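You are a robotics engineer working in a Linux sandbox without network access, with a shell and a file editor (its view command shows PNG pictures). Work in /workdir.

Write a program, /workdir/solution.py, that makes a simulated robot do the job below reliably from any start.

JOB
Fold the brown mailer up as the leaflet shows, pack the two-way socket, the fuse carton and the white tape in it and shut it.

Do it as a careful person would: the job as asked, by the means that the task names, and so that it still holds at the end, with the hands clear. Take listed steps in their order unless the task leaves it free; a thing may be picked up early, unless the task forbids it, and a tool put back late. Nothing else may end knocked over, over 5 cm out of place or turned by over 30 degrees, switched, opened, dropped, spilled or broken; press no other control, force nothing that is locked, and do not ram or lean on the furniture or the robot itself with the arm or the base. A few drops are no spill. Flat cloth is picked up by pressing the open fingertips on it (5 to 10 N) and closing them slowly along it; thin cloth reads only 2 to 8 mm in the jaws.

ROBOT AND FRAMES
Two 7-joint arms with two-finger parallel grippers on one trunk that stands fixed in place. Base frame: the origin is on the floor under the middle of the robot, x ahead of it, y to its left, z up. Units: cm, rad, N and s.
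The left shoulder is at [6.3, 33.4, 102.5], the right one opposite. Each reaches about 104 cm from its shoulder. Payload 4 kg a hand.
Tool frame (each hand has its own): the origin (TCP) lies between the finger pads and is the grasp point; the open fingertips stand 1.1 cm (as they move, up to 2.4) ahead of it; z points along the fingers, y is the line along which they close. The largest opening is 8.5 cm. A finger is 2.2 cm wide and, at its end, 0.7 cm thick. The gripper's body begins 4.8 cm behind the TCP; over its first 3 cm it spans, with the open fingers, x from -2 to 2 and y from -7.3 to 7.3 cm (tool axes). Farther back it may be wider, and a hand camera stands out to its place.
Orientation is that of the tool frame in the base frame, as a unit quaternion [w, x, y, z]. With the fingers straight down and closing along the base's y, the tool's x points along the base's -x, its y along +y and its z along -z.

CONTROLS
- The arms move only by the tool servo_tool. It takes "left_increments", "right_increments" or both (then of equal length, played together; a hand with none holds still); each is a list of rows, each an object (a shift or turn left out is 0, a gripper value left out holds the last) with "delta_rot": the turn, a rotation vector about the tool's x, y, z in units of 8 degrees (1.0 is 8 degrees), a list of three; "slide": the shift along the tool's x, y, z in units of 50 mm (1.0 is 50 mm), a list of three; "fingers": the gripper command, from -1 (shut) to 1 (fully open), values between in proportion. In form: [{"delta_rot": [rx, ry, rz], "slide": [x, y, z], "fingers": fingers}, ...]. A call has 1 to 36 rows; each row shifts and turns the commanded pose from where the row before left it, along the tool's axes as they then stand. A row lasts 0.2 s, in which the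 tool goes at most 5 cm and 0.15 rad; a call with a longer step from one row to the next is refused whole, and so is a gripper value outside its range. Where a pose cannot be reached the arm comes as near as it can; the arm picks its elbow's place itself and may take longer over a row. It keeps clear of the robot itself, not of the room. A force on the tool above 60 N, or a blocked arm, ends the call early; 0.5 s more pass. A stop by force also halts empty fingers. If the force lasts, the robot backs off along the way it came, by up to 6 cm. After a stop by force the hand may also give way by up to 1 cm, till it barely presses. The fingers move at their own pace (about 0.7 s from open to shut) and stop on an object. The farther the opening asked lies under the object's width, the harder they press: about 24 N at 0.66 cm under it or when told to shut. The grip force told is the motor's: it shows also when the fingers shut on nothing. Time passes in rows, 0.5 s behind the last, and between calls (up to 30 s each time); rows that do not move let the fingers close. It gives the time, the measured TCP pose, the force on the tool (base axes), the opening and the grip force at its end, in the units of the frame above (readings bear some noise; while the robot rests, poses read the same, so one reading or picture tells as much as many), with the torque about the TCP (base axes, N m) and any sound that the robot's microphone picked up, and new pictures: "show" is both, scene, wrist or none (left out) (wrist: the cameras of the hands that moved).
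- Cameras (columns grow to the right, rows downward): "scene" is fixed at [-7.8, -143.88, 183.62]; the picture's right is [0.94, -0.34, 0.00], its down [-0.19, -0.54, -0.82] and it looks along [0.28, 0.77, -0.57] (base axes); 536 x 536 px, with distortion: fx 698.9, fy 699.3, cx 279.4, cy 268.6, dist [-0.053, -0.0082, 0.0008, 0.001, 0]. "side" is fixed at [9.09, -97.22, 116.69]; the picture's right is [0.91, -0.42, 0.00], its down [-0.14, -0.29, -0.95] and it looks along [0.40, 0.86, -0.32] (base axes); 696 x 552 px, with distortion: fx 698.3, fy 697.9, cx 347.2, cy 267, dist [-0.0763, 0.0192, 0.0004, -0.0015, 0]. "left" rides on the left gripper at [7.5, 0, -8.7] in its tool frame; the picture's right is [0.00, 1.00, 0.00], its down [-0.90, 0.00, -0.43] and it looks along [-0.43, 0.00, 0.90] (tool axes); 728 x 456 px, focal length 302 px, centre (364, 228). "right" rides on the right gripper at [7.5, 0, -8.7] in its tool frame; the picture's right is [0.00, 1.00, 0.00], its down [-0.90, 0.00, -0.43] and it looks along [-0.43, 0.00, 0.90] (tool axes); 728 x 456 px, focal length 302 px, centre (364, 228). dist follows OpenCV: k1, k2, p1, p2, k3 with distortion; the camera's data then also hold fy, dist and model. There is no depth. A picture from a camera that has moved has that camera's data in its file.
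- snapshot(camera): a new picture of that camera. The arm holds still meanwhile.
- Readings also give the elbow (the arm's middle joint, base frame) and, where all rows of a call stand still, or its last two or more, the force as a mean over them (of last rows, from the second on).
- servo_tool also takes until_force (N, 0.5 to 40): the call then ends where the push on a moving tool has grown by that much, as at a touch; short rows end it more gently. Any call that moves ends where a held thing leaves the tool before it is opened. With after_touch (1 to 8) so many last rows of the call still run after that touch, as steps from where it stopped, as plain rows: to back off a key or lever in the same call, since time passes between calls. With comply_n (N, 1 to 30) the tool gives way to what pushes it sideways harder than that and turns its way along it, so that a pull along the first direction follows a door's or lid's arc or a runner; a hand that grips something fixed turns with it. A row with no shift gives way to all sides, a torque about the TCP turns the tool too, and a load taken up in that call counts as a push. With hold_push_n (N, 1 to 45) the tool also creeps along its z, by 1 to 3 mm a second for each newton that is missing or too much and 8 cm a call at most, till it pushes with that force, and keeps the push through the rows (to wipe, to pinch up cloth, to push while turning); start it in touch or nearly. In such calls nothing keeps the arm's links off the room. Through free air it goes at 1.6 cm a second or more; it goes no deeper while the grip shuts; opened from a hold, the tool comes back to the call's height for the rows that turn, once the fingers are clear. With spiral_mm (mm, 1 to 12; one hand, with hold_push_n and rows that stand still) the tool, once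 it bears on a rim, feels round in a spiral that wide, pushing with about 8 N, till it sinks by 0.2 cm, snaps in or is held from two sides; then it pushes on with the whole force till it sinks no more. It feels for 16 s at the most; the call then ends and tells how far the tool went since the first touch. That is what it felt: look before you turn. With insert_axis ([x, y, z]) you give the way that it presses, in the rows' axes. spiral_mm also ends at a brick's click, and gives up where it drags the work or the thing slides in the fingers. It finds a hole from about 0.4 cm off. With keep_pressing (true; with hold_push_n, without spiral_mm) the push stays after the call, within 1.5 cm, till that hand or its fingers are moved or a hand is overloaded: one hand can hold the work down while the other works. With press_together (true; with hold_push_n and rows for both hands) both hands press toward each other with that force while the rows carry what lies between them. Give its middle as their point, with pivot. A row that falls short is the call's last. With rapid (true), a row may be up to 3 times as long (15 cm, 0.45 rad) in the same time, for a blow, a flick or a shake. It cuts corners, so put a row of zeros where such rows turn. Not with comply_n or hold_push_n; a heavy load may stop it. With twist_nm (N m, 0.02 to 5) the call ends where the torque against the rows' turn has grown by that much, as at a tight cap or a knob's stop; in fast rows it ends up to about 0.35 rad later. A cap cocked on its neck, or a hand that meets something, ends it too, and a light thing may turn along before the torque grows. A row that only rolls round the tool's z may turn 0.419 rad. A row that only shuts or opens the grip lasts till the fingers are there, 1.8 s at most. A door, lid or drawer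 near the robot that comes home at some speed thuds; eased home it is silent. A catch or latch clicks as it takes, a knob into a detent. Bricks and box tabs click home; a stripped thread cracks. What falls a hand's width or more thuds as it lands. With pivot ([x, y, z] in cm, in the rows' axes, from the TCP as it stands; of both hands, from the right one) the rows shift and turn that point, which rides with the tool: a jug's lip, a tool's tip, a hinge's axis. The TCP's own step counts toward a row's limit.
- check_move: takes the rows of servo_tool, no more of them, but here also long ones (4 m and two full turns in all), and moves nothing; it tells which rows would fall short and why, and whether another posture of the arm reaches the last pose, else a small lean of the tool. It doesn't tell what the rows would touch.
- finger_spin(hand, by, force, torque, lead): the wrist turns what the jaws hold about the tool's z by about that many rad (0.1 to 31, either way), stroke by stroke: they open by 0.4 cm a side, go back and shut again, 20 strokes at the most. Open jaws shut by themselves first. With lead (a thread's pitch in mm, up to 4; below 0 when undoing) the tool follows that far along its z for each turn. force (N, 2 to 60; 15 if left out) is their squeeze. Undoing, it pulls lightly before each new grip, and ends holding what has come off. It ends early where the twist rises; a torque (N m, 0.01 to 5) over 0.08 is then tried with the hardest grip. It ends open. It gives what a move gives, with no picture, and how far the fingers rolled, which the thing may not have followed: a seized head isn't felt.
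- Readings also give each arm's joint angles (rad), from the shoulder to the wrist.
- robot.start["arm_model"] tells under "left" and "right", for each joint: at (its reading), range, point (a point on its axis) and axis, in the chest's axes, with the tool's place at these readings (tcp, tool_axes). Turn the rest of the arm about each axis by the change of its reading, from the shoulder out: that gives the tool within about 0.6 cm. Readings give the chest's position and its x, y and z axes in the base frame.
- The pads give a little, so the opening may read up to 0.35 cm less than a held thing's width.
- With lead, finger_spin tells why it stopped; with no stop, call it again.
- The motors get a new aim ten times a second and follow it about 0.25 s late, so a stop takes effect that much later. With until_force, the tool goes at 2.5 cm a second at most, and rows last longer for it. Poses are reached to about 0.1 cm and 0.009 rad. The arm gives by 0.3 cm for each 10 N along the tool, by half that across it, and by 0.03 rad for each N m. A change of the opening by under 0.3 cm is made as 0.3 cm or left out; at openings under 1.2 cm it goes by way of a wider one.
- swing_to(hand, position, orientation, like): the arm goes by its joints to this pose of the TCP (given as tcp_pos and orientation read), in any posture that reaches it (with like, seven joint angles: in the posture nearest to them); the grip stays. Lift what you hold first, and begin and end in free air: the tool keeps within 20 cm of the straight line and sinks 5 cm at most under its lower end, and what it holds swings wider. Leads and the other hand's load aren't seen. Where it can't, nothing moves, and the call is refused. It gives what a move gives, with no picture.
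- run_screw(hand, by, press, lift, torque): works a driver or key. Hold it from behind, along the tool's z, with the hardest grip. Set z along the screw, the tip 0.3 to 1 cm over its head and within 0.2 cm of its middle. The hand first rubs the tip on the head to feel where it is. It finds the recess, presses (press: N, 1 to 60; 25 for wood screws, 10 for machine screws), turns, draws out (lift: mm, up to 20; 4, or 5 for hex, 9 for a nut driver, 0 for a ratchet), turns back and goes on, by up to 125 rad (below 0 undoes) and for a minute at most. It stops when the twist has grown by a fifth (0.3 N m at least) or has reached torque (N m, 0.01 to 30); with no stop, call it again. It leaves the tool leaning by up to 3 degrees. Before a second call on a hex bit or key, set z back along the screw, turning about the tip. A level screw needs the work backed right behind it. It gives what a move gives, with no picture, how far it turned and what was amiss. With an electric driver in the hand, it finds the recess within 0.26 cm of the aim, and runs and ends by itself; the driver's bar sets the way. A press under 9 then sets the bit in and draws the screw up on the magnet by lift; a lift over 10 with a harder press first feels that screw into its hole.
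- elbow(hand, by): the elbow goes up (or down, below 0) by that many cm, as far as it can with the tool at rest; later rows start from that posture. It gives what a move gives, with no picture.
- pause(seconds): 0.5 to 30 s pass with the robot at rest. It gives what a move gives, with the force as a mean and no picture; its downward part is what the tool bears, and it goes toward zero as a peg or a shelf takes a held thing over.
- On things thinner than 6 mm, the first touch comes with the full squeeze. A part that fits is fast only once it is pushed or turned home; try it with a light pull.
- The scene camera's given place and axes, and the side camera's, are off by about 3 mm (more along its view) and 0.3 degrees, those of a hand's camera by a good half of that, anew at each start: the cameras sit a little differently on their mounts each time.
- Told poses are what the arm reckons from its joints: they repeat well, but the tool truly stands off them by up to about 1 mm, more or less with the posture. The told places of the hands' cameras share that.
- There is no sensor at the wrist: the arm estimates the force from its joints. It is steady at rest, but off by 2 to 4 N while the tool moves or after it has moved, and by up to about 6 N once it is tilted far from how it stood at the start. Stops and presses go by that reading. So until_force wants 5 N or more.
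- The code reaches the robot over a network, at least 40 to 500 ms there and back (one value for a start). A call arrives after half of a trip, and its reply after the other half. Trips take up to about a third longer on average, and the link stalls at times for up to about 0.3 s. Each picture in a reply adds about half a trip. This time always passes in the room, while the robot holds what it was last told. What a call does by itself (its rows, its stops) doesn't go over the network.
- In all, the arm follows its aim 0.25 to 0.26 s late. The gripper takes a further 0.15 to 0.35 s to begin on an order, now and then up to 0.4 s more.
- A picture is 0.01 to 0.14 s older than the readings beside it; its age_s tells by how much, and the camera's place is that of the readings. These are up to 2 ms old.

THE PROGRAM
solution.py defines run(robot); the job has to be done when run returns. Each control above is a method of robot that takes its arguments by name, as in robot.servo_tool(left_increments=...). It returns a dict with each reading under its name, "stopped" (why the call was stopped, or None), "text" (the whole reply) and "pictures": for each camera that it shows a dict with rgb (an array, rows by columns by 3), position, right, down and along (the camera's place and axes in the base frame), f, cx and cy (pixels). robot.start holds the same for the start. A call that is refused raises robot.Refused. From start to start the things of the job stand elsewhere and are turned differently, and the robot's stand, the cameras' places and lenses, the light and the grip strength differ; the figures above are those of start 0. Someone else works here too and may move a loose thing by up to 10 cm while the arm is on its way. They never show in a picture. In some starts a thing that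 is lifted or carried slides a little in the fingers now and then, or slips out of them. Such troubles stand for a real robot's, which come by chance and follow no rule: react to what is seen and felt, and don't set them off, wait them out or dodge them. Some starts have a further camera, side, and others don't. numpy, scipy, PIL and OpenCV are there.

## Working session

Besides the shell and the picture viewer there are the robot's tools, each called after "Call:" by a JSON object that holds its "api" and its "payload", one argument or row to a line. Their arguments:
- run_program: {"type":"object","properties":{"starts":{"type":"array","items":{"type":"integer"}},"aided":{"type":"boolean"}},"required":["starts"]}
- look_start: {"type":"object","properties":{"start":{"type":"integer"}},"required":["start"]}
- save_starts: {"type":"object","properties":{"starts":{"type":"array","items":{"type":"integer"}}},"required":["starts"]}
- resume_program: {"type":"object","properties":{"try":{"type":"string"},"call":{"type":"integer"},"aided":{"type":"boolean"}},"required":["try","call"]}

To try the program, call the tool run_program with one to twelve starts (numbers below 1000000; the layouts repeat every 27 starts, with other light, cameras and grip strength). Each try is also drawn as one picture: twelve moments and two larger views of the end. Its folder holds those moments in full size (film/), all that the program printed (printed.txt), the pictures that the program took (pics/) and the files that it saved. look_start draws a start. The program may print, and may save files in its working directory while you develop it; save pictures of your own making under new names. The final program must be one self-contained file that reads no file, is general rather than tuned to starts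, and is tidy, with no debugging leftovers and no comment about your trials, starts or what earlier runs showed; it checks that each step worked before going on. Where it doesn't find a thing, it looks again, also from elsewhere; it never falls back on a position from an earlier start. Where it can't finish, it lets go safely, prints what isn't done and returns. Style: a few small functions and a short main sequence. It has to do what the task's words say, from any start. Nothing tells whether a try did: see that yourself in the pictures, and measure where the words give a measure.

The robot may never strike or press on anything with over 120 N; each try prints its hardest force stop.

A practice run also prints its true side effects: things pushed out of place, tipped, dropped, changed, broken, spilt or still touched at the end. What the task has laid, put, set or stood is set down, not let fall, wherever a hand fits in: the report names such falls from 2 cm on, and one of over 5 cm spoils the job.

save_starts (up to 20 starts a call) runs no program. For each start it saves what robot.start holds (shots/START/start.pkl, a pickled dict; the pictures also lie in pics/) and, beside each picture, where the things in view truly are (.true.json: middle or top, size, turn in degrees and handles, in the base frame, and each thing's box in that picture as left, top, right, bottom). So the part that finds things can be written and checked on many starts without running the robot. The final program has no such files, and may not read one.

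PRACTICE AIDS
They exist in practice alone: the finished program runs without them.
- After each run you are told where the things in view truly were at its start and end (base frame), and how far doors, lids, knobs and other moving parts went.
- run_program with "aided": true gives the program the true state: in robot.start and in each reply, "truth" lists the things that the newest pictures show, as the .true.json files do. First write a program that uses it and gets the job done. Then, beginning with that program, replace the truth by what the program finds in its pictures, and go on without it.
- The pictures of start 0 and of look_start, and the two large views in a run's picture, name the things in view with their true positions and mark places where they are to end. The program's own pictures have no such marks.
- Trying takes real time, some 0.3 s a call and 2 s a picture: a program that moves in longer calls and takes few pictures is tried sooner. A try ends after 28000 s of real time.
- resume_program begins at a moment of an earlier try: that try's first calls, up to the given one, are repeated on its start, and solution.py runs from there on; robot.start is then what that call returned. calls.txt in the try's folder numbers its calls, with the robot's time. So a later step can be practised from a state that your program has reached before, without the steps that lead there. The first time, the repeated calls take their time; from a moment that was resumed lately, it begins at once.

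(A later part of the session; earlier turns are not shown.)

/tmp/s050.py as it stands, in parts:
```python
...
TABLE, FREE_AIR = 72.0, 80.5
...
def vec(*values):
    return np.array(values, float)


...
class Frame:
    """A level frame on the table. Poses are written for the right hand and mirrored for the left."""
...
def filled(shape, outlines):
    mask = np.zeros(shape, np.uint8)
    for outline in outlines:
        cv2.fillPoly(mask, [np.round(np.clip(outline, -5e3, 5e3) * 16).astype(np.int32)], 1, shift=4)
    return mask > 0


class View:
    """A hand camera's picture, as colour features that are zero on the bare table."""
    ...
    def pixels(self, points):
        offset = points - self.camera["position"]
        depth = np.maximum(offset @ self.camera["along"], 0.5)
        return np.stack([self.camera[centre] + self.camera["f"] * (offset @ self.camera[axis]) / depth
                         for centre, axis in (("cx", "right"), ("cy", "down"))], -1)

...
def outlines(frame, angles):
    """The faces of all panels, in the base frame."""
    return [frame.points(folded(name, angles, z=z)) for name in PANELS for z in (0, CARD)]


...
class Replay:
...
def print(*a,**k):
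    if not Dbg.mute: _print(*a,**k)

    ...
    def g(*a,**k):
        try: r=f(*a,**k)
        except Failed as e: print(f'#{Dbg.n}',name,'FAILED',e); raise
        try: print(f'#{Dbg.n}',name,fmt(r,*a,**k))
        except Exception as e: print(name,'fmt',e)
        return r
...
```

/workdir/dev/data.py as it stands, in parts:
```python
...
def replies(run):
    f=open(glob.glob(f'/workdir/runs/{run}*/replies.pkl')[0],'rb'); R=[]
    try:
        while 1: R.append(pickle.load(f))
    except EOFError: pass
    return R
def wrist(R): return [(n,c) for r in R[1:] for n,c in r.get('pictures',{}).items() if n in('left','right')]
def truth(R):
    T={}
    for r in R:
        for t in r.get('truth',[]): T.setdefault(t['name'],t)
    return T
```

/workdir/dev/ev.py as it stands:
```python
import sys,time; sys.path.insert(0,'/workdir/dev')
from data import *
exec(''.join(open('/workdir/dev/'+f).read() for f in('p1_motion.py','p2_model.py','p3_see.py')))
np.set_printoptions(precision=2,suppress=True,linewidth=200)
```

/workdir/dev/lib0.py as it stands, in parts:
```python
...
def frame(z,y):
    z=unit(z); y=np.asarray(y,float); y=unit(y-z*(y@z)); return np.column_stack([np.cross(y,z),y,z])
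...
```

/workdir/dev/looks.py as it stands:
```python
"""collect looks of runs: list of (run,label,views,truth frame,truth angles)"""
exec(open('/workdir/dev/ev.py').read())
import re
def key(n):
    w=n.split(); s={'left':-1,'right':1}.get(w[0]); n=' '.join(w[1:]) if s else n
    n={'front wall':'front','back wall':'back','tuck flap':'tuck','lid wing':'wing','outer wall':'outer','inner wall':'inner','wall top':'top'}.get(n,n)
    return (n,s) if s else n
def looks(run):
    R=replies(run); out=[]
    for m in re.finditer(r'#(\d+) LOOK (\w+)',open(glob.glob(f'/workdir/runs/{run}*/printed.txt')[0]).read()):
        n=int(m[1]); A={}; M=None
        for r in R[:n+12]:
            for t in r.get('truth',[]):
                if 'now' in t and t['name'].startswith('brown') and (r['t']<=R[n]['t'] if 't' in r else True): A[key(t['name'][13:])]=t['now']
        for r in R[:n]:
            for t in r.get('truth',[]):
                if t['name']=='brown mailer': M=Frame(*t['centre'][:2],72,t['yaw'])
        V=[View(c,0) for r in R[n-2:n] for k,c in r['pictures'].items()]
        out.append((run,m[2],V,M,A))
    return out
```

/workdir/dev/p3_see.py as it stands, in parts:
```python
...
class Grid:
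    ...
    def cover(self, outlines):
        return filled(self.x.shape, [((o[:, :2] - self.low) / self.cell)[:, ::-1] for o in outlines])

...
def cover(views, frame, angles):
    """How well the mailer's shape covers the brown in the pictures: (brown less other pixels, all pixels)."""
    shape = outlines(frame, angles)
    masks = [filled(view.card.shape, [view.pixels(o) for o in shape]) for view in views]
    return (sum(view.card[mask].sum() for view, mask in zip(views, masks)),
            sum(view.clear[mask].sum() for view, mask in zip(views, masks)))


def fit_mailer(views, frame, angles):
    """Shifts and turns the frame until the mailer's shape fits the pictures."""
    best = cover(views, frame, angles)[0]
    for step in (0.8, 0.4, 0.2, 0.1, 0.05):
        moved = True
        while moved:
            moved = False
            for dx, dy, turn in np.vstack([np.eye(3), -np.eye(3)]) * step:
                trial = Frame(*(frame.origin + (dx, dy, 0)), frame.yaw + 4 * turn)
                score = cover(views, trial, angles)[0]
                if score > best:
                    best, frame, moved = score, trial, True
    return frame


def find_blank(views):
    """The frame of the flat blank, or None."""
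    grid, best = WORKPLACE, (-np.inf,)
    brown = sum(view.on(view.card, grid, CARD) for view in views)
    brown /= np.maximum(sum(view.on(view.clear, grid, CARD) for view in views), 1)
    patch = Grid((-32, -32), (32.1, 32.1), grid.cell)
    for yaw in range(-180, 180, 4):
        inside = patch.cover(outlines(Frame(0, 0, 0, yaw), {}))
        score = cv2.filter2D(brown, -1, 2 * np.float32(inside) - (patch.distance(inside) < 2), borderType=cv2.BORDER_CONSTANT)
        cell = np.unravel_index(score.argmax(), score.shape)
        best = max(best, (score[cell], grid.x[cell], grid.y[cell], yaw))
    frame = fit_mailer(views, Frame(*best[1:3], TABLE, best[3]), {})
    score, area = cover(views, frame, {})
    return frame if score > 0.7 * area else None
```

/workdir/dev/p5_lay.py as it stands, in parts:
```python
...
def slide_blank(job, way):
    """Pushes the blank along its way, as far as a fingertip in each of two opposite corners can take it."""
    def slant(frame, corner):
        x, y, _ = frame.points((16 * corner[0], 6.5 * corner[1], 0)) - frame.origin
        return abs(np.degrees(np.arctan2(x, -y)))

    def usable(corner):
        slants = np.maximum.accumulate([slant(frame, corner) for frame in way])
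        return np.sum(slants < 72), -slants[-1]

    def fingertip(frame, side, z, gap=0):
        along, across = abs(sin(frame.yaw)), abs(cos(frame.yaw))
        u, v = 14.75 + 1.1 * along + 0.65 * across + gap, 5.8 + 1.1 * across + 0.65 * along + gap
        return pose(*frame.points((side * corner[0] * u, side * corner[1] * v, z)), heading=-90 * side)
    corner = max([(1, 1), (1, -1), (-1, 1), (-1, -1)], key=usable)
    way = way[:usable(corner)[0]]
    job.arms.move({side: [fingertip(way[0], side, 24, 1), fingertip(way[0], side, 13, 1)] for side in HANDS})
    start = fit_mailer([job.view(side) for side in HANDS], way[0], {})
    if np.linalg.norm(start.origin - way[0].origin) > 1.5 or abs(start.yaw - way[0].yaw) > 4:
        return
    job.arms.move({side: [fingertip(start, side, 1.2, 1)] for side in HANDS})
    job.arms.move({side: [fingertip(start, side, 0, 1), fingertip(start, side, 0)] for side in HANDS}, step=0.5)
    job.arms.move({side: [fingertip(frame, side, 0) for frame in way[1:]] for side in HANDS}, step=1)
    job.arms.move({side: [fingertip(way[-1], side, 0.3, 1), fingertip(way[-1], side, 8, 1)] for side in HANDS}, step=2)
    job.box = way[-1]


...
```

View /tmp/a.png

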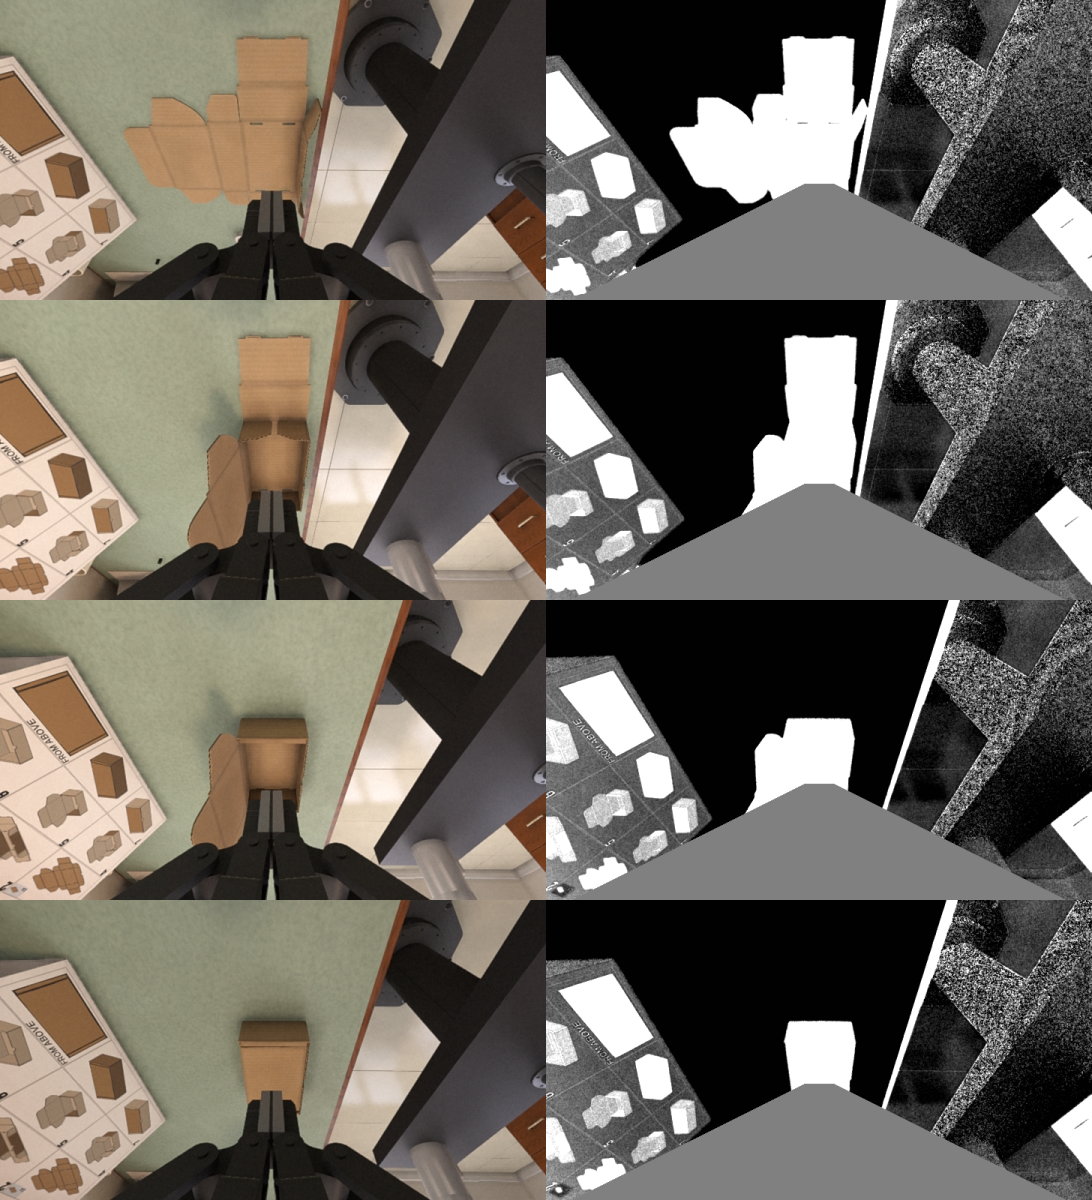

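```bash
cd /workdir; python3 - <<'E'
s=open('dev/p3_see.py').read()
old=s[s.index('def fit_mailer'):s.index('def find_blank')]
s=s.replace(old,'''def fit_mailer(views, frame, angles, free=()):
    """The frame and the angles of the free creases at which the mailer's shape fits the pictures best."""
    def changed(by):
        return (Frame(*(frame.origin + (*by[:2], 0)), frame.yaw + 4 * by[2]),
                {**angles, **{name: angles.get(name, 0) + 12 * turn for name, turn in zip(free, by[3:])}})

    def score(by):
        return cover(views, *changed(by))[0] - 15 * np.abs(by[3:]).sum()
    units = np.eye(3 + len(free))
    by, best = 0 * units[0], -np.inf
    for step in 6.4 / 2 ** np.arange(8):
        while True:
            trial = max([by, *(by + step * units), *(by - step * units)], key=score)
            if score(trial) <= best:
                break
            by, best = trial, score(trial)
    return changed(by)


''')
s=s.replace("frame = fit_mailer(views, Frame(*best[1:3], TABLE, best[3]), {})","frame, _ = fit_mailer(views, Frame(*best[1:3], TABLE, best[3]), {})")
open('dev/p3_see.py','w').write(s)
s=open('dev/p5_lay.py').read()
s=s.replace("start = fit_mailer([","start, _ = fit_mailer([")
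open('dev/p5_lay.py','w').write(s)
E
cat > /tmp/e5.py <<'E'
exec(open('/workdir/dev/looks.py').read())
E={};EXP={}
def add(l,d,free): E.update(d); EXP[l]=(dict(E),free)
add('flat',{},[])
add('front',{'front':89,('front ear',1):-20,('front ear',-1):-20},['front'])
add('back',{'back':88,('back ear',1):-22,('back ear',-1):-22,('wing',-1):14},['front','back','lid'])
add('rears',{('front ear',1):89,('back ear',1):87},['front','lid',('front ear',1),('back ear',1)])
add('lears',{('front ear',-1):87,('back ear',-1):87,('wing',-1):-4,'lid':-12},['front','lid',('front ear',-1),('back ear',-1)])
add('rside',{('outer',1):90,('top',1):90,('inner',1):90},['lid',('outer',1),('top',1),('inner',1)])
add('lside',{('outer',-1):90,('top',-1):90,('inner',-1):90,'front':90,'back':90},['lid',('outer',-1),('top',-1),('inner',-1)])
add('packed',{},['lid'])
add('shut',{'lid':90,'tuck':90,('wing',1):92,('wing',-1):92},['lid','tuck'])
for run in sys.argv[1:]:
  for run,lab,V,M,A in looks(run):
    a,free=EXP[lab]; t0=time.time(); f,g=fit_mailer(V,Frame(*(M.origin+(0.4,-0.3,0)),M.yaw+1),a,free); c=cover(V,f,g)
    print(run,lab,(f.origin-M.origin)[:2],f'{f.yaw-M.yaw:.1f} {c[0]/c[1]:.2f}',*[f"{n if isinstance(n,str) else n[0]}={g[n]:.0f}/{A.get(n,999):.0f}" for n in free],f'{time.time()-t0:.0f}s')
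E
python3 /tmp/e5.py 050_start0 048_start4 > /tmp/o1 & python3 /tmp/e5.py 050_start4 050_start7; wait; cat /tmp/o1
```

```text
050_start4 flat [-0.15 -0.25] -0.2 0.97 0s
050_start4 front [-0.1  -0.25] 0.4 0.93 front=66/89 1s
050_start4 back [-0.2 -0.1] 0.2 0.89 front=-35/89 back=83/91 lid=115/-0 1s
050_start4 rears [-0.1 -0.2] 0.6 0.96 front=68/82 lid=-10/-0 front ear=89/87 back ear=87/86 1s
050_start4 lears [-0.1 -0.2] 0.6 0.98 front=91/90 lid=-14/-14 front ear=87/86 back ear=87/87 1s
050_start4 rside [ 0.   -0.15] 0.2 0.98 lid=-12/-13 outer=92/90 top=90/81 inner=90/98 1s
050_start4 lside [-0.05 -0.25] 0.2 0.98 lid=-14/-13 outer=89/90 top=90/80 inner=90/100 1s
050_start4 packed [ 0.   -0.25] 0.2 0.84 lid=-13/-13 0s
050_start4 shut [-0.15 -0.2 ] 0.8 0.96 lid=90/91 tuck=90/89 1s
050_start7 flat [ 0.  -0.2] 0.6 0.97 0s
050_start7 front [ 0.05 -0.2 ] 0.0 0.97 front=90/88 1s
050_start7 back [ 0.  -0.1] 0.4 0.95 front=87/88 back=88/90 lid=4/-0 1s
050_start7 rears [ 0.1 -0.1] 0.8 0.97 front=81/81 lid=-10/-0 front ear=89/88 back ear=87/86 1s
050_start7 lears [ 0.1 -0.1] 1.2 0.98 front=90/89 lid=-12/-12 front ear=87/85 back ear=87/87 1s
050_start7 rside [-0.05 -0.1 ] 0.4 0.98 lid=-11/-12 outer=90/90 top=90/79 inner=90/100 2s
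050_start7 lside [-0.1 -0.1] 1.4 0.97 lid=-12/-12 outer=92/90 top=90/79 inner=90/100 1s
050_start7 packed [ 0.05 -0.15] 1.2 0.87 lid=-11/-12 1s
050_start7 shut [-0.05 -0.15] 1.4 0.94 lid=85/37 tuck=90/64 1s
050_start0 flat [-0.15 -0.35] -0.2 0.94 0s
050_start0 front [-0.1 -0.4] 0.2 0.94 front=90/89 1s
050_start0 back [-0.1 -0.2] 0.0 0.93 front=82/89 back=89/92 lid=6/-0 1s
050_start0 rears [-0.1  -0.15] 0.2 0.95 front=81/80 lid=-8/0 front ear=89/91 back ear=87/87 1s
050_start0 lears [-0.15 -0.15] 0.0 0.95 front=91/90 lid=-11/-14 front ear=87/86 back ear=87/86 1s
050_start0 rside [-0.2 -0.3] -0.4 0.94 lid=-12/-13 outer=13/12 top=3/1 inner=88/91 1s
050_start0 lside [ 2.  -6.3] 2.6 0.66 lid=-65/-13 outer=60/90 top=134/79 inner=109/100 2s
050_start0 packed [ 0.2 -1.3] 2.4 0.57 lid=-64/-13 1s
050_start0 shut [ 0.  -5.1] 1.0 0.85 lid=133/22 tuck=76/62 1s
048_start4 flat [-0.15 -0.2 ] 0.0 0.97 1s
048_start4 front [-0.1 -0.2] 0.6 0.97 front=12/14 1s
048_start4 back [-0.2 -0.1] 0.6 0.95 front=15/14 back=88/93 lid=10/1 1s
048_start4 rears [-0.1 -0.2] 0.6 0.98 front=13/14 lid=-4/1 front ear=2/0 back ear=87/86 1s
048_start4 lears [-0.2  -0.25] 0.6 0.98 front=7/14 lid=-13/-16 front ear=-1/0 back ear=87/85 2s
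048_start4 rside [-0.4 -0.3] 0.0 0.98 lid=-16/-15 outer=-13/0 top=73/-0 inner=285/0 2s
048_start4 lside [-0.7 -0.1] -1.0 0.98 lid=-29/-15 outer=-6/0 top=76/-0 inner=281/-0 2s
```

```bash
cd /workdir; cat > /tmp/e6.py <<'E'
exec(open('/workdir/dev/looks.py').read())
def feats(v):
    r,g,b=np.log(cv2.GaussianBlur(v.camera['rgb'].astype(np.float32),(0,0),1)+8).transpose(2,0,1); t=v.table>0
    return [f-np.median(f[t]) for f in (r-g,g-b,g)]
def P(x): return np.percentile(x,(2,20,50,80,98))
for run in ('050_start0','050_start4','050_start7'):
  for _,lab,V,M,A in looks(run):
    if lab in('flat','lears'):
        v=V[0]; F=feats(v); m=filled(v.card.shape,[v.pixels(o) for o in outlines(M,A)])&(v.clear>0); m=cv2.erode(np.uint8(m),np.ones((7,7)))>0
        print(run,lab,'card',*[P(f[m]) for f in F[:2]])
    if lab=='flat':
        e={'0':21.2,'4':36.4,'7':31.5}[run[-1]]
        m=filled(v.card.shape,[v.pixels(vec((e+.5,-30,72),(e-3,-30,72),(e-3,-12,72),(e+.5,-12,72)))])&(cv2.erode(np.uint8(v.card>0.9),np.ones((5,5)))>0)
        print('   rim',m.sum(),*[P(f[m]) for f in F[:2]])
for s in (3,9,11,13,16,19,22,24):
    R=replies(f'046_start{s}'); T=truth(R)['brown mailer']; M=Frame(*T['centre'][:2],72,T['yaw']); v=View(wrist(R)[0][1],0); F=feats(v)
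    m0=filled(v.card.shape,[v.pixels(o) for o in outlines(M,{})]); m=(cv2.erode(np.uint8(m0),np.ones((7,7)))>0)&(v.card>0.9)
    rim=filled(v.card.shape,[v.pixels(vec((15,-25,72),(38,-25,72),(38,25,72),(15,25,72)))])&(cv2.erode(np.uint8(v.card>0.9),np.ones((4,4)))>0)&~(cv2.dilate(np.uint8(m0),np.ones((9,9)))>0)
    print(s,'card',P(F[0][m]),P(F[1][m]),'rim',rim.sum(),rim.sum() and P(F[0][rim]),rim.sum() and P(F[1][rim]))
E
python3 /tmp/e6.py
```

```text
050_start0 flat card [0.21 0.23 0.24 0.26 0.27] [0.09 0.11 0.12 0.16 0.19]
   rim 1092 [0.44 0.52 0.55 0.58 0.61] [0.07 0.24 0.33 0.4  0.46]
050_start0 lears card [0.18 0.22 0.24 0.28 0.32] [0.03 0.09 0.13 0.2  0.24]
050_start4 flat card [0.23 0.25 0.25 0.25 0.26] [0.12 0.13 0.14 0.15 0.16]
   rim 1583 [0.24 0.25 0.47 0.49 0.53] [0.11 0.14 0.18 0.21 0.25]
050_start4 lears card [0.24 0.25 0.27 0.29 0.31] [0.11 0.13 0.15 0.18 0.22]
050_start7 flat card [0.23 0.24 0.25 0.26 0.27] [0.11 0.13 0.14 0.15 0.16]
   rim 1176 [0.43 0.47 0.49 0.51 0.53] [0.09 0.15 0.18 0.21 0.24]
050_start7 lears card [0.23 0.25 0.26 0.3  0.31] [0.08 0.11 0.14 0.17 0.19]
3 card [0.22 0.23 0.24 0.24 0.25] [0.1  0.12 0.13 0.13 0.14] rim 192 [0.36 0.38 0.41 0.45 0.47] [0.02 0.08 0.13 0.17 0.22]
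9 card [0.24 0.25 0.25 0.26 0.26] [0.12 0.14 0.15 0.16 0.17] rim 969 [0.26 0.36 0.46 0.52 0.56] [-0.03  0.06  0.16  0.26  0.33]
11 card [0.22 0.24 0.25 0.26 0.27] [0.12 0.14 0.15 0.17 0.18] rim 420 [0.29 0.35 0.4  0.54 0.6 ] [-0.02  0.04  0.12  0.35  0.46]
13 card [0.23 0.25 0.25 0.26 0.26] [0.12 0.14 0.14 0.15 0.16] rim 1207 [0.37 0.44 0.5  0.53 0.59] [0.07 0.15 0.21 0.27 0.41]
16 card [0.25 0.26 0.27 0.27 0.28] [0.12 0.14 0.15 0.16 0.17] rim 1058 [0.32 0.39 0.46 0.51 0.55] [0.   0.09 0.17 0.27 0.34]
19 card [0.23 0.24 0.25 0.26 0.27] [0.08 0.1  0.14 0.15 0.16] rim 991 [0.3  0.4  0.46 0.5  0.54] [-0.03  0.07  0.15  0.21  0.27]
22 card [0.23 0.24 0.25 0.26 0.27] [0.11 0.12 0.14 0.15 0.17] rim 485 [0.37 0.4  0.48 0.56 0.62] [0.04 0.1  0.18 0.33 0.45]
24 card [0.23 0.24 0.24 0.25 0.25] [0.11 0.12 0.13 0.13 0.14] rim 1020 [0.3  0.38 0.46 0.53 0.57] [-0.01  0.08  0.18  0.3   0.37]
```

```bash
cd /workdir; ls; ls dev; wc -l dev/*.py; cat dev/all; cat dev/p1_motion.py
```

```text
__pycache__
dev
pics
runs
shots
solution.py
start0
all
d5.py
data.py
dbg.py
dry
ev.py
fake.py
hist.py
lib0.py
looks.py
m.png
m2.png
maps.py
mk
offline.py
p1_motion.py
p2_model.py
p3_see.py
p4_fold.py
p4_v1.py
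p5_lay.py
p6_pack.py
q.py
sheet.py
show.py
srch.py
summ.py
t1.py
t10.py
t2.py
t3.py
t4.py
t5.py
t6.py
t7.py
t8.py
t9.py
tc.py
vis.py
    37 dev/d5.py
    13 dev/data.py
    73 dev/dbg.py
     4 dev/ev.py
   122 dev/fake.py
    11 dev/hist.py
    98 dev/lib0.py
    20 dev/looks.py
    22 dev/maps.py
    29 dev/offline.py
   241 dev/p1_motion.py
    51 dev/p2_model.py
   165 dev/p3_see.py
   365 dev/p4_fold.py
   201 dev/p4_v1.py
   222 dev/p5_lay.py
    39 dev/p6_pack.py
    14 dev/q.py
     9 dev/sheet.py
    12 dev/show.py
     7 dev/srch.py
    11 dev/summ.py
    29 dev/t1.py
    17 dev/t10.py
    27 dev/t2.py
    14 dev/t3.py
    30 dev/t4.py
    34 dev/t5.py
    34 dev/t6.py
    34 dev/t7.py
    50 dev/t8.py
    18 dev/t9.py
    22 dev/tc.py
    10 dev/vis.py
  2085 total
#!/bin/bash
/workdir/dev/mk p1_motion.py p2_model.py p3_see.py p4_fold.py p5_lay.py p6_pack.py dbg.py d5.py ${1:-t10.py}
import re

import cv2
import numpy as np
from scipy.spatial.transform import Rotation as Rot

HANDS = {1: "right", -1: "left"}
FINGERS_DOWN = np.diag([1.0, -1.0, -1.0])
TABLE, FREE_AIR = 72.0, 80.5


class Failed(Exception):
    """A step that could not be done."""


def vec(*values):
    return np.array(values, float)


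def sin(degrees):
    return np.sin(np.radians(degrees))


def cos(degrees):
    return np.cos(np.radians(degrees))


def wrap(degrees, period=360.0):
    return (degrees + period / 2) % period - period / 2


def turn2(degrees):
    return np.array([[cos(degrees), -sin(degrees)], [sin(degrees), cos(degrees)]])


def turn3(axis, degrees):
    return Rot.from_rotvec(np.radians(degrees) * np.asarray(axis, float)).as_matrix()


# ---------------------------------------------------------------- hand poses
# A pose is [x, y, z, lean x, lean y, heading, opening]: the point between the
# fingertips, how far the hand leans from upright (degrees), the side that its
# camera is on (degrees) and the opening.

def pose(x, y, z, lean=(0, 0), heading=90, opening=0):
    return vec(x, y, z, *lean, heading, opening)


def shifted(p, dx=0, dy=0, dz=0, opening=None):
    return vec(p[0] + dx, p[1] + dy, p[2] + dz, *p[3:6], p[6] if opening is None else opening)


def tip_ahead(opening):
    """How far the fingertips stand ahead of the TCP."""
    return 2.4 - 5.7 * (cos(6) - np.sqrt(1 - (max(opening, 0) / 11.4 - sin(6)) ** 2))


def axes_of(p):
    return turn3((-p[4], p[3], 0), 1) @ turn3((0, 0, 1), p[5]) @ FINGERS_DOWN


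def tool_of(p):
    axes = axes_of(p)
    return p[:3] - axes[:, 2] * tip_ahead(p[6]), axes


def pose_of(tip, axes, heading_near, opening):
    back = -axes[:, 2]
    lean = back[:2] / max(np.hypot(*back[:2]), 1e-9) * np.degrees(np.arccos(min(back[2], 1.0)))
    x = turn3((-lean[1], lean[0], 0), -1) @ axes[:, 0]
    heading = heading_near + wrap(np.degrees(np.arctan2(x[1], x[0])) - heading_near)
    return vec(*tip, *lean, heading, opening)


def read_tool(reply, side):
    w, x, y, z = reply[HANDS[side] + "_orientation"]
    return vec(*reply[HANDS[side] + "_tcp_pos"]), Rot.from_quat([x, y, z, w]).as_matrix()


class Frame:
    """A level frame on the table. Poses are written for the right hand and mirrored for the left."""

    def __init__(self, x, y, z, yaw):
        self.origin, self.yaw = vec(x, y, z), yaw

    def points(self, local):
        return np.asarray(local, float) @ turn3((0, 0, 1), self.yaw).T + self.origin

    def local(self, points):
        return (np.asarray(points, float) - self.origin) @ turn3((0, 0, 1), self.yaw)

    def place(self, side, p):
        heading = p[5] if side > 0 else 180 - p[5]
        lean = turn2(self.yaw) @ (side * p[3], p[4])
        return vec(*self.points((side * p[0], p[1], p[2])), *lean, heading + self.yaw, p[6])

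    def unplace(self, side, p):
        (u, v, z), lean, heading = self.local(p[:3]), turn2(-self.yaw) @ p[3:5], p[5] - self.yaw
        return vec(side * u, v, z, side * lean[0], lean[1], heading if side > 0 else 180 - heading, p[6])


class Kinematics:
    """One arm's joints, to choose postures and to know what it reaches."""

    def __init__(self, start, side):
        model, chest = start["arm_model"][HANDS[side]], vec(*start["chest position"])
        self.at, self.limits = vec(*model["at"]), np.array(model["range"])
        self.points, self.axes = np.array(model["point"]) + chest, np.array(model["axis"])
        self.tcp, self.tool = vec(*model["tcp"]) + chest, read_tool(start, side)[1]

    def forward(self, q):
        turn, shift, points, axes = np.eye(3), np.zeros(3), [], []
        steps = Rot.from_rotvec(self.axes * (q - self.at)[:, None]).as_matrix()
        for point, axis, step in zip(self.points, self.axes, steps):
            points.append(turn @ point + shift)
            axes.append(turn @ axis)
            shift, turn = shift + turn @ (point - step @ point), turn @ step
        return turn @ self.tcp + shift, turn @ self.tool, np.array(points), np.array(axes)

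    def solve(self, p):
        """Joint angles with the elbow up for a pose, or None if it is out of reach."""
        tcp, tool = tool_of(p)
        bearing = np.arctan2(*(tcp - self.points[0])[1::-1])
        rest = vec(-bearing, 0.6, 0, 1.5, 0, 1.1, 0)
        q = rest + vec(0, 0, 0, 0, 0, 0, np.clip(np.radians(p[5]) - bearing, -3, 3) * self.roll_sign())
        for i in range(60):
            at, axes_now, points, axes = self.forward(q)
            error = np.r_[(tcp - at) / 30, Rot.from_matrix(tool @ axes_now.T).as_rotvec()]
            jacobian = np.vstack([np.cross(axes, at - points).T / 30, axes.T])
            inverse = jacobian.T @ np.linalg.inv(jacobian @ jacobian.T + 1e-3 * np.eye(6))
            step = inverse @ error
            if i < 45:
                step += (np.eye(7) - inverse @ jacobian) @ ((rest - q) * vec(0, 0.3, 0.3, 0, 0.1, 0.15, 0))
            q = np.clip(q + step * min(1, 0.4 / max(np.abs(step).max(), 1e-9)), *self.limits.T)
        return q if np.linalg.norm(error) < 0.01 else None

    def roll_sign(self):
        return -np.sign(self.axes[6] @ self.tool[:, 2])


class Arms:
    """Moves the hands through lists of poses and keeps track of what they were told."""

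    def __init__(self, robot):
        self.robot, self.reply = robot, robot.start
        self.kinematics = {side: Kinematics(robot.start, side) for side in HANDS}
        self.told = {side: pose(0, 0, 0, heading=0, opening=8.5) for side in HANDS}
        for side in HANDS:
            self.told[side] = self.measured(side)

    def reading(self, side, name):
        return np.array(self.reply[f"{HANDS[side]}_{name}"])

    def measured(self, side):
        tcp, axes = read_tool(self.reply, side)
        heading, opening = self.told[side][5:]
        return pose_of(tcp + axes[:, 2] * tip_ahead(opening), axes, heading, opening)

    def lag(self, side):
        """How far the hand is from where it was told to be."""
        return (self.measured(side) - self.told[side])[:3]

    def from_shoulder(self, side, point):
        """The distance and the bearing of a point."""
        x, y = vec(*point[:2]) - self.kinematics[side].points[1][:2]
        return np.hypot(x, y), np.degrees(np.arctan2(y, x))

    def swing(self, side, p):
        """Goes by the joints to a pose in free air, in a posture with the elbow up."""
        p = shifted(p, opening=self.told[side][6])
        like = self.kinematics[side].solve(p)
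        if like is None:
            raise Failed("a pose is out of reach")
        tcp, axes = tool_of(p)
        self.reply = self.robot.swing_to(hand=HANDS[side], position=tcp.tolist(), like=like.tolist(),
                                         orientation=np.roll(Rot.from_matrix(axes).as_quat(), 1).tolist())
        self.told[side] = p

    def unflip(self, side):
        """Brings a wrist that has gone over to its mirrored posture back: straightened, it turns in place."""
        if self.reading(side, "joint angles")[5] > 0:
            return
        start = self.told[side]
        for _ in range(3):
            straighter = self.reading(side, "joint angles") * vec(1, 1, 1, 1, 1, 0.4, 1)
            axes = self.kinematics[side].forward(straighter)[1]
            self.go(side, pose_of((50, start[1], start[2] + 8), axes, *start[5:]))
        self.swing(side, self.told[side])
        self.go(side, start)

    def steps(self, ways, step):
        """Cuts the ways, which have equally many poses, into steps that one row can make."""
        now = {side: self.told[side] for side in ways}
        for leg in zip(*ways.values()):
            goal = dict(zip(ways, leg))
            count = 1
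            for side in ways:
                change = goal[side] - now[side]
                angle = np.hypot(*change[3:5]) + abs(change[5])
                length = np.linalg.norm(change[:3]) + 0.04 * np.hypot(*change[3:5]) + 0.2 * abs(change[6])
                count = max(count, int(np.ceil(max(length / step, angle / 8, abs(change[6]) / 2) - 1e-6)))
            for i in range(1, count + 1):
                yield {side: now[side] + (goal[side] - now[side]) * i / count for side in ways}
            now = goal

    def move(self, ways, step=4.0, carrying=False, **options):
        """Runs {side: poses}. False if a wanted touch or the loss of what is carried ended it early."""
        steps = list(self.steps(ways, step))
        for first in range(0, len(steps), 36):
            rows = {HANDS[side] + "_increments": [] for side in ways}
            for poses in steps[first:first + 36]:
                for side, p in poses.items():
                    rows[HANDS[side] + "_increments"].append(row(self.told[side], p))
                    self.told[side] = p
            self.reply = self.robot.servo_tool(**rows, **options)
            stop = self.reply["stopped"]
            if not stop and "out of reach" not in self.reply["text"]:
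                for side in ways:
                    if self.told[side][2] > FREE_AIR:
                        self.told[side][:3] += 0.4 * self.lag(side)
                continue
            wanted, self.told = self.told, {side: self.measured(side) for side in HANDS}
            slipped = re.search(r"row (\d+).*left the tool", stop or "")
            if slipped and not carrying:
                rest = [{**wanted, **poses} for poses in steps[first + int(slipped[1]):] or steps[-1:]]
                return self.move({side: [poses[side] for poses in rest] for side in HANDS}, step, **options)
            if slipped or stop and "until_force" in options:
                return False
            raise Failed(stop or "a pose is out of reach")
        return True

    def go(self, side, *poses, **options):
        return self.move({side: poses}, **options)


def row(old, new):
    (tcp, axes), (next_tcp, next_axes) = tool_of(old), tool_of(new)
    return {"slide": (axes.T @ (next_tcp - tcp) / 5).tolist(),
            "delta_rot": (Rot.from_matrix(axes.T @ next_axes).as_rotvec(degrees=True) / 8).tolist(),
            "fingers": float(np.clip(new[6] / 4.25 - 1, -1, 1))}
```

```bash
cd /workdir; cat dev/p2_model.py dev/p3_see.py
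```

```text
# ---------------------------------------------------------------- the blank
# Its frame has u to the right and v toward the lid, from the middle of the base.

CARD = 0.3
WALL_V, SIDE_U, EAR_U, WING_U = 5.65, 9.83, 9.48, 8.7
LID_V, TUCK_V, HEIGHT = 11.97, 22.93, 6.31
LID, HINGE_Z = TUCK_V - LID_V, HEIGHT + CARD / 2


def mirrored(half):
    return half + [(-u, v) for u, v in half[::-1]]


def make_panels():
    """name: (parent, a point on its crease, the way out from the crease, outline when flat)"""
    notch = [(1.1 * sin(a), -11.95 + 1.1 * cos(a)) for a in (15, 50, 90)]
    panels = {
        "base": (None, None, None, mirrored([(SIDE_U, -WALL_V), (SIDE_U, WALL_V)])),
        "front": ("base", (0, -WALL_V), (0, -1), mirrored(notch + [(9.55, -11.95), (9.55, -WALL_V)])),
        "back": ("base", (0, WALL_V), (0, 1), mirrored([(9.55, WALL_V), (9.55, LID_V)])),
        "lid": ("back", (0, LID_V), (0, 1), mirrored([(8.8, LID_V), (8.8, TUCK_V)])),
        "tuck": ("lid", (0, TUCK_V), (0, 1), mirrored([(8.3, TUCK_V), (8.3, 26.7), (7.7, 28.1), (6.3, 28.7)]))}
    ear = [(EAR_U, 5.95), (14.75, 5.95), (14.75, 10.2), (12.3, 11.6), (EAR_U, 11.7)]
    inner = [(16.81, 5.4), (22.95, 5.1), (22.95, 3.9), (23.2, 3.7), (23.2, 2.2), (22.95, 2.0)]
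    for s in HANDS:
        for name, parent, crease, outline in [
                ("front ear", "front", EAR_U, [(u, -v) for u, v in ear]),
                ("back ear", "back", EAR_U, ear),
                ("wing", "lid", WING_U, [(8.7, 12.25), (11, 13), (13, 15.2), (14.2, 17), (14.2, 20.45), (8.7, 22.4)]),
                ("outer", "base", SIDE_U, [(SIDE_U, -5.8), (16.14, -5.8), (16.14, 5.8), (SIDE_U, 5.8)]),
                ("top", ("outer", s), 16.14, [(16.14, -5.8), (16.81, -5.8), (16.81, 5.8), (16.14, 5.8)]),
                ("inner", ("top", s), 16.81, inner + [(u, -v) for u, v in inner[::-1]])]:
            panels[name, s] = (parent, (s * crease, 0), (s, 0), [(s * u, v) for u, v in outline])
    return panels


PANELS = make_panels()


def folded(name, angles, points=None, z=CARD / 2):
    """Where points of a panel (by default its outline) are, with the creases at these angles."""
    points = np.asarray(PANELS[name][3] if points is None else points, float)
    points = np.concatenate([points[..., :2], np.full(points.shape[:-1] + (1,), z)], -1)
    while name != "base":
        parent, crease, (du, dv), _ = PANELS[name]
        pivot = vec(*crease, CARD / 2)
        points = (points - pivot) @ turn3((dv, -du, 0), angles.get(name, 0)).T + pivot
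        name = parent
    return points


# ---------------------------------------------------------------- seeing

SOCKET, CARTON, TAPE = "two-way socket", "fuse carton", "white tape"
SIZES = {SOCKET: (6.2, 3.7, 2.1), CARTON: (6.6, 4.0, 1.8), TAPE: (4.6, 4.6, 1.8)}


class Grid:
    """Square cells over a part of the table: x along the rows, y along the columns."""

    def __init__(self, low, high, cell):
        self.low, self.cell = vec(*low), cell
        self.x, self.y = np.mgrid[low[0]:high[0]:cell, low[1]:high[1]:cell]

    def points(self, height):
        return np.dstack([self.x, self.y, np.full(self.x.shape, TABLE + height)])

    def at(self, values, point):
        cell = np.clip(np.round((vec(*point[:2]) - self.low) / self.cell), 0, vec(*values.shape) - 1)
        return values[tuple(cell.astype(int))]

    def cover(self, outlines):
        return filled(self.x.shape, [((o[:, :2] - self.low) / self.cell)[:, ::-1] for o in outlines])

    def distance(self, mask):
        return cv2.distanceTransform((~mask).astype(np.uint8), cv2.DIST_L2, 5) * self.cell

    def away(self, point):
        return np.hypot(self.x - point[0], self.y - point[1])


WORKPLACE = Grid((12, -60), (98, 64), 0.4)


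def filled(shape, outlines):
    mask = np.zeros(shape, np.uint8)
    for outline in outlines:
        cv2.fillPoly(mask, [np.round(np.clip(outline, -5e3, 5e3) * 16).astype(np.int32)], 1, shift=4)
    return mask > 0


class View:
    """A hand camera's picture, as colour features that are zero on the bare table."""

    def __init__(self, picture, opening):
        self.camera = picture
        r, g, b = np.log(picture["rgb"].astype(np.float32) + 8).transpose(2, 0, 1)
        rows, columns = np.indices(r.shape)
        beside_fingers = np.maximum(np.abs(columns - picture["cx"]) - 20 - 14 * opening, 0)
        self.clear = (rows < picture["cy"] + 17 + beside_fingers / 2).astype(np.float32)
        green = cv2.GaussianBlur(g - (r + b) / 2, (0, 0), 2)
        lit = (self.clear > 0) & (g > np.log(35))
        table = lit & (green > np.percentile(green[lit], 88) - 0.025)
        green, red, pale, blue = (f - np.median(f[table]) for f in (green, r - g, b + r - g, b - r))
        self.table = np.float32(lit & (green > -0.04) & (np.abs(red) < 0.09))
        self.card = np.clip((red - 0.12) / 0.07, -1, 1) * self.clear
        self.look = np.dstack([np.clip(pale, -1.2, 1.2), np.clip(2 * blue - 0.5, 0, 1)]) * self.clear[..., None]

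    def pixels(self, points):
        offset = points - self.camera["position"]
        depth = np.maximum(offset @ self.camera["along"], 0.5)
        return np.stack([self.camera[centre] + self.camera["f"] * (offset @ self.camera[axis]) / depth
                         for centre, axis in (("cx", "right"), ("cy", "down"))], -1)

    def on(self, feature, grid, height, outside=0):
        return cv2.remap(feature, self.pixels(grid.points(height)).astype(np.float32), None, cv2.INTER_LINEAR,
                         borderValue=outside)


def item_template(name, yaw, cell):
    """How an item's top looks in View.look."""
    length, width, _ = SIZES[name]
    count = int((length / 2 + 1.3) / cell)
    x, y = np.mgrid[-count:count + 1, -count:count + 1] * cell
    u, v = x * cos(yaw) + y * sin(yaw), y * cos(yaw) - x * sin(yaw)
    radius, blue = np.hypot(u, v), 0 * u
    outside = radius - width / 2 if name == TAPE else np.maximum(np.abs(u) - length / 2, np.abs(v) - width / 2)
    if name == SOCKET:
        pale = np.where(np.hypot(np.abs(u) - 1.38, np.abs(v) - 0.9) < 0.3, -0.8, 0.45)
    elif name == CARTON:
        letters = (np.abs(u) < 2.6) & (np.abs(v - 0.75) < 0.6)
        pale, blue = np.where(v < -0.5, 0.65, 0.2 + 0.25 * letters), (v > -0.5) * (0.9 - 0.55 * letters)
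    else:
        pale = np.where(radius < 1.35, -0.8, 0.55)
    pale, blue = np.where(outside < 0, pale, -0.25 * np.exp(-2 * np.abs(outside))), blue * (outside < 0)
    return cv2.GaussianBlur(np.dstack([pale, blue]).astype(np.float32), (0, 0), 0.13 / cell)


def match_item(view, name, grid, yaws, floor=0.0, allowed=None):
    """The best (score, x, y, yaw) of an item in a part of a picture."""
    seen = cv2.GaussianBlur(view.on(view.look, grid, floor + SIZES[name][2]), (0, 0), 0.13 / grid.cell)
    seen += np.random.default_rng(0).normal(0, 0.03, seen.shape).astype(np.float32)
    best = (0, 0, 0, 0)
    for yaw in yaws[:1] if name == TAPE else yaws:
        template = item_template(name, yaw, grid.cell)
        score = np.pad(cv2.matchTemplate(seen, template, cv2.TM_CCOEFF_NORMED), len(template) // 2)
        if allowed is not None:
            score *= allowed
        cell = np.unravel_index(score.argmax(), score.shape)
        best = max(best, (score[cell], grid.x[cell], grid.y[cell], yaw))
    return best


def find_item(views, name, grid=WORKPLACE, floor=0.0, allowed=None):
    """The item's frame in the picture that shows it best, or None."""
    found = [(0.6, None, None, None)]
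    for view in views:
        _, x, y, yaw = match_item(view, name, grid, np.arange(0, 360, 12), floor, allowed)
        close = Grid((x - 6, y - 6), (x + 6, y + 6), 0.1)
        best = match_item(view, name, close, yaw + np.arange(-10, 11, 2), floor)
        rivals = [match_item(view, other, close, best[3] + vec(0, 180), floor, close.away(best[1:3]) < 1.5)
                  for other in SIZES if other != name]
        if best > max(rivals):
            found.append(best)
    _, x, y, yaw = max(found, key=lambda match: match[0])
    return None if x is None else Frame(x, y, TABLE + floor, yaw)


def outlines(frame, angles):
    """The faces of all panels, in the base frame."""
    return [frame.points(folded(name, angles, z=z)) for name in PANELS for z in (0, CARD)]


def cover(views, frame, angles):
    """How well the mailer's shape covers the brown in the pictures: (brown less other pixels, all pixels)."""
    shape = outlines(frame, angles)
    masks = [filled(view.card.shape, [view.pixels(o) for o in shape]) for view in views]
    return (sum(view.card[mask].sum() for view, mask in zip(views, masks)),
            sum(view.clear[mask].sum() for view, mask in zip(views, masks)))


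def fit_mailer(views, frame, angles, free=()):
    """The frame and the angles of the free creases at which the mailer's shape fits the pictures best."""
    def changed(by):
        return (Frame(*(frame.origin + (*by[:2], 0)), frame.yaw + 4 * by[2]),
                {**angles, **{name: angles.get(name, 0) + 12 * turn for name, turn in zip(free, by[3:])}})

    def score(by):
        return cover(views, *changed(by))[0] - 15 * np.abs(by[3:]).sum()
    units = np.eye(3 + len(free))
    by, best = 0 * units[0], -np.inf
    for step in 6.4 / 2 ** np.arange(8):
        while True:
            trial = max([by, *(by + step * units), *(by - step * units)], key=score)
            if score(trial) <= best:
                break
            by, best = trial, score(trial)
    return changed(by)


def find_blank(views):
    """The frame of the flat blank, or None."""
    grid, best = WORKPLACE, (-np.inf,)
    brown = sum(view.on(view.card, grid, CARD) for view in views)
    brown /= np.maximum(sum(view.on(view.clear, grid, CARD) for view in views), 1)
    patch = Grid((-32, -32), (32.1, 32.1), grid.cell)
    for yaw in range(-180, 180, 4):
        inside = patch.cover(outlines(Frame(0, 0, 0, yaw), {}))
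        score = cv2.filter2D(brown, -1, 2 * np.float32(inside) - (patch.distance(inside) < 2), borderType=cv2.BORDER_CONSTANT)
        cell = np.unravel_index(score.argmax(), score.shape)
        best = max(best, (score[cell], grid.x[cell], grid.y[cell], yaw))
    frame, _ = fit_mailer(views, Frame(*best[1:3], TABLE, best[3]), {})
    score, area = cover(views, frame, {})
    return frame if score > 0.7 * area else None
```

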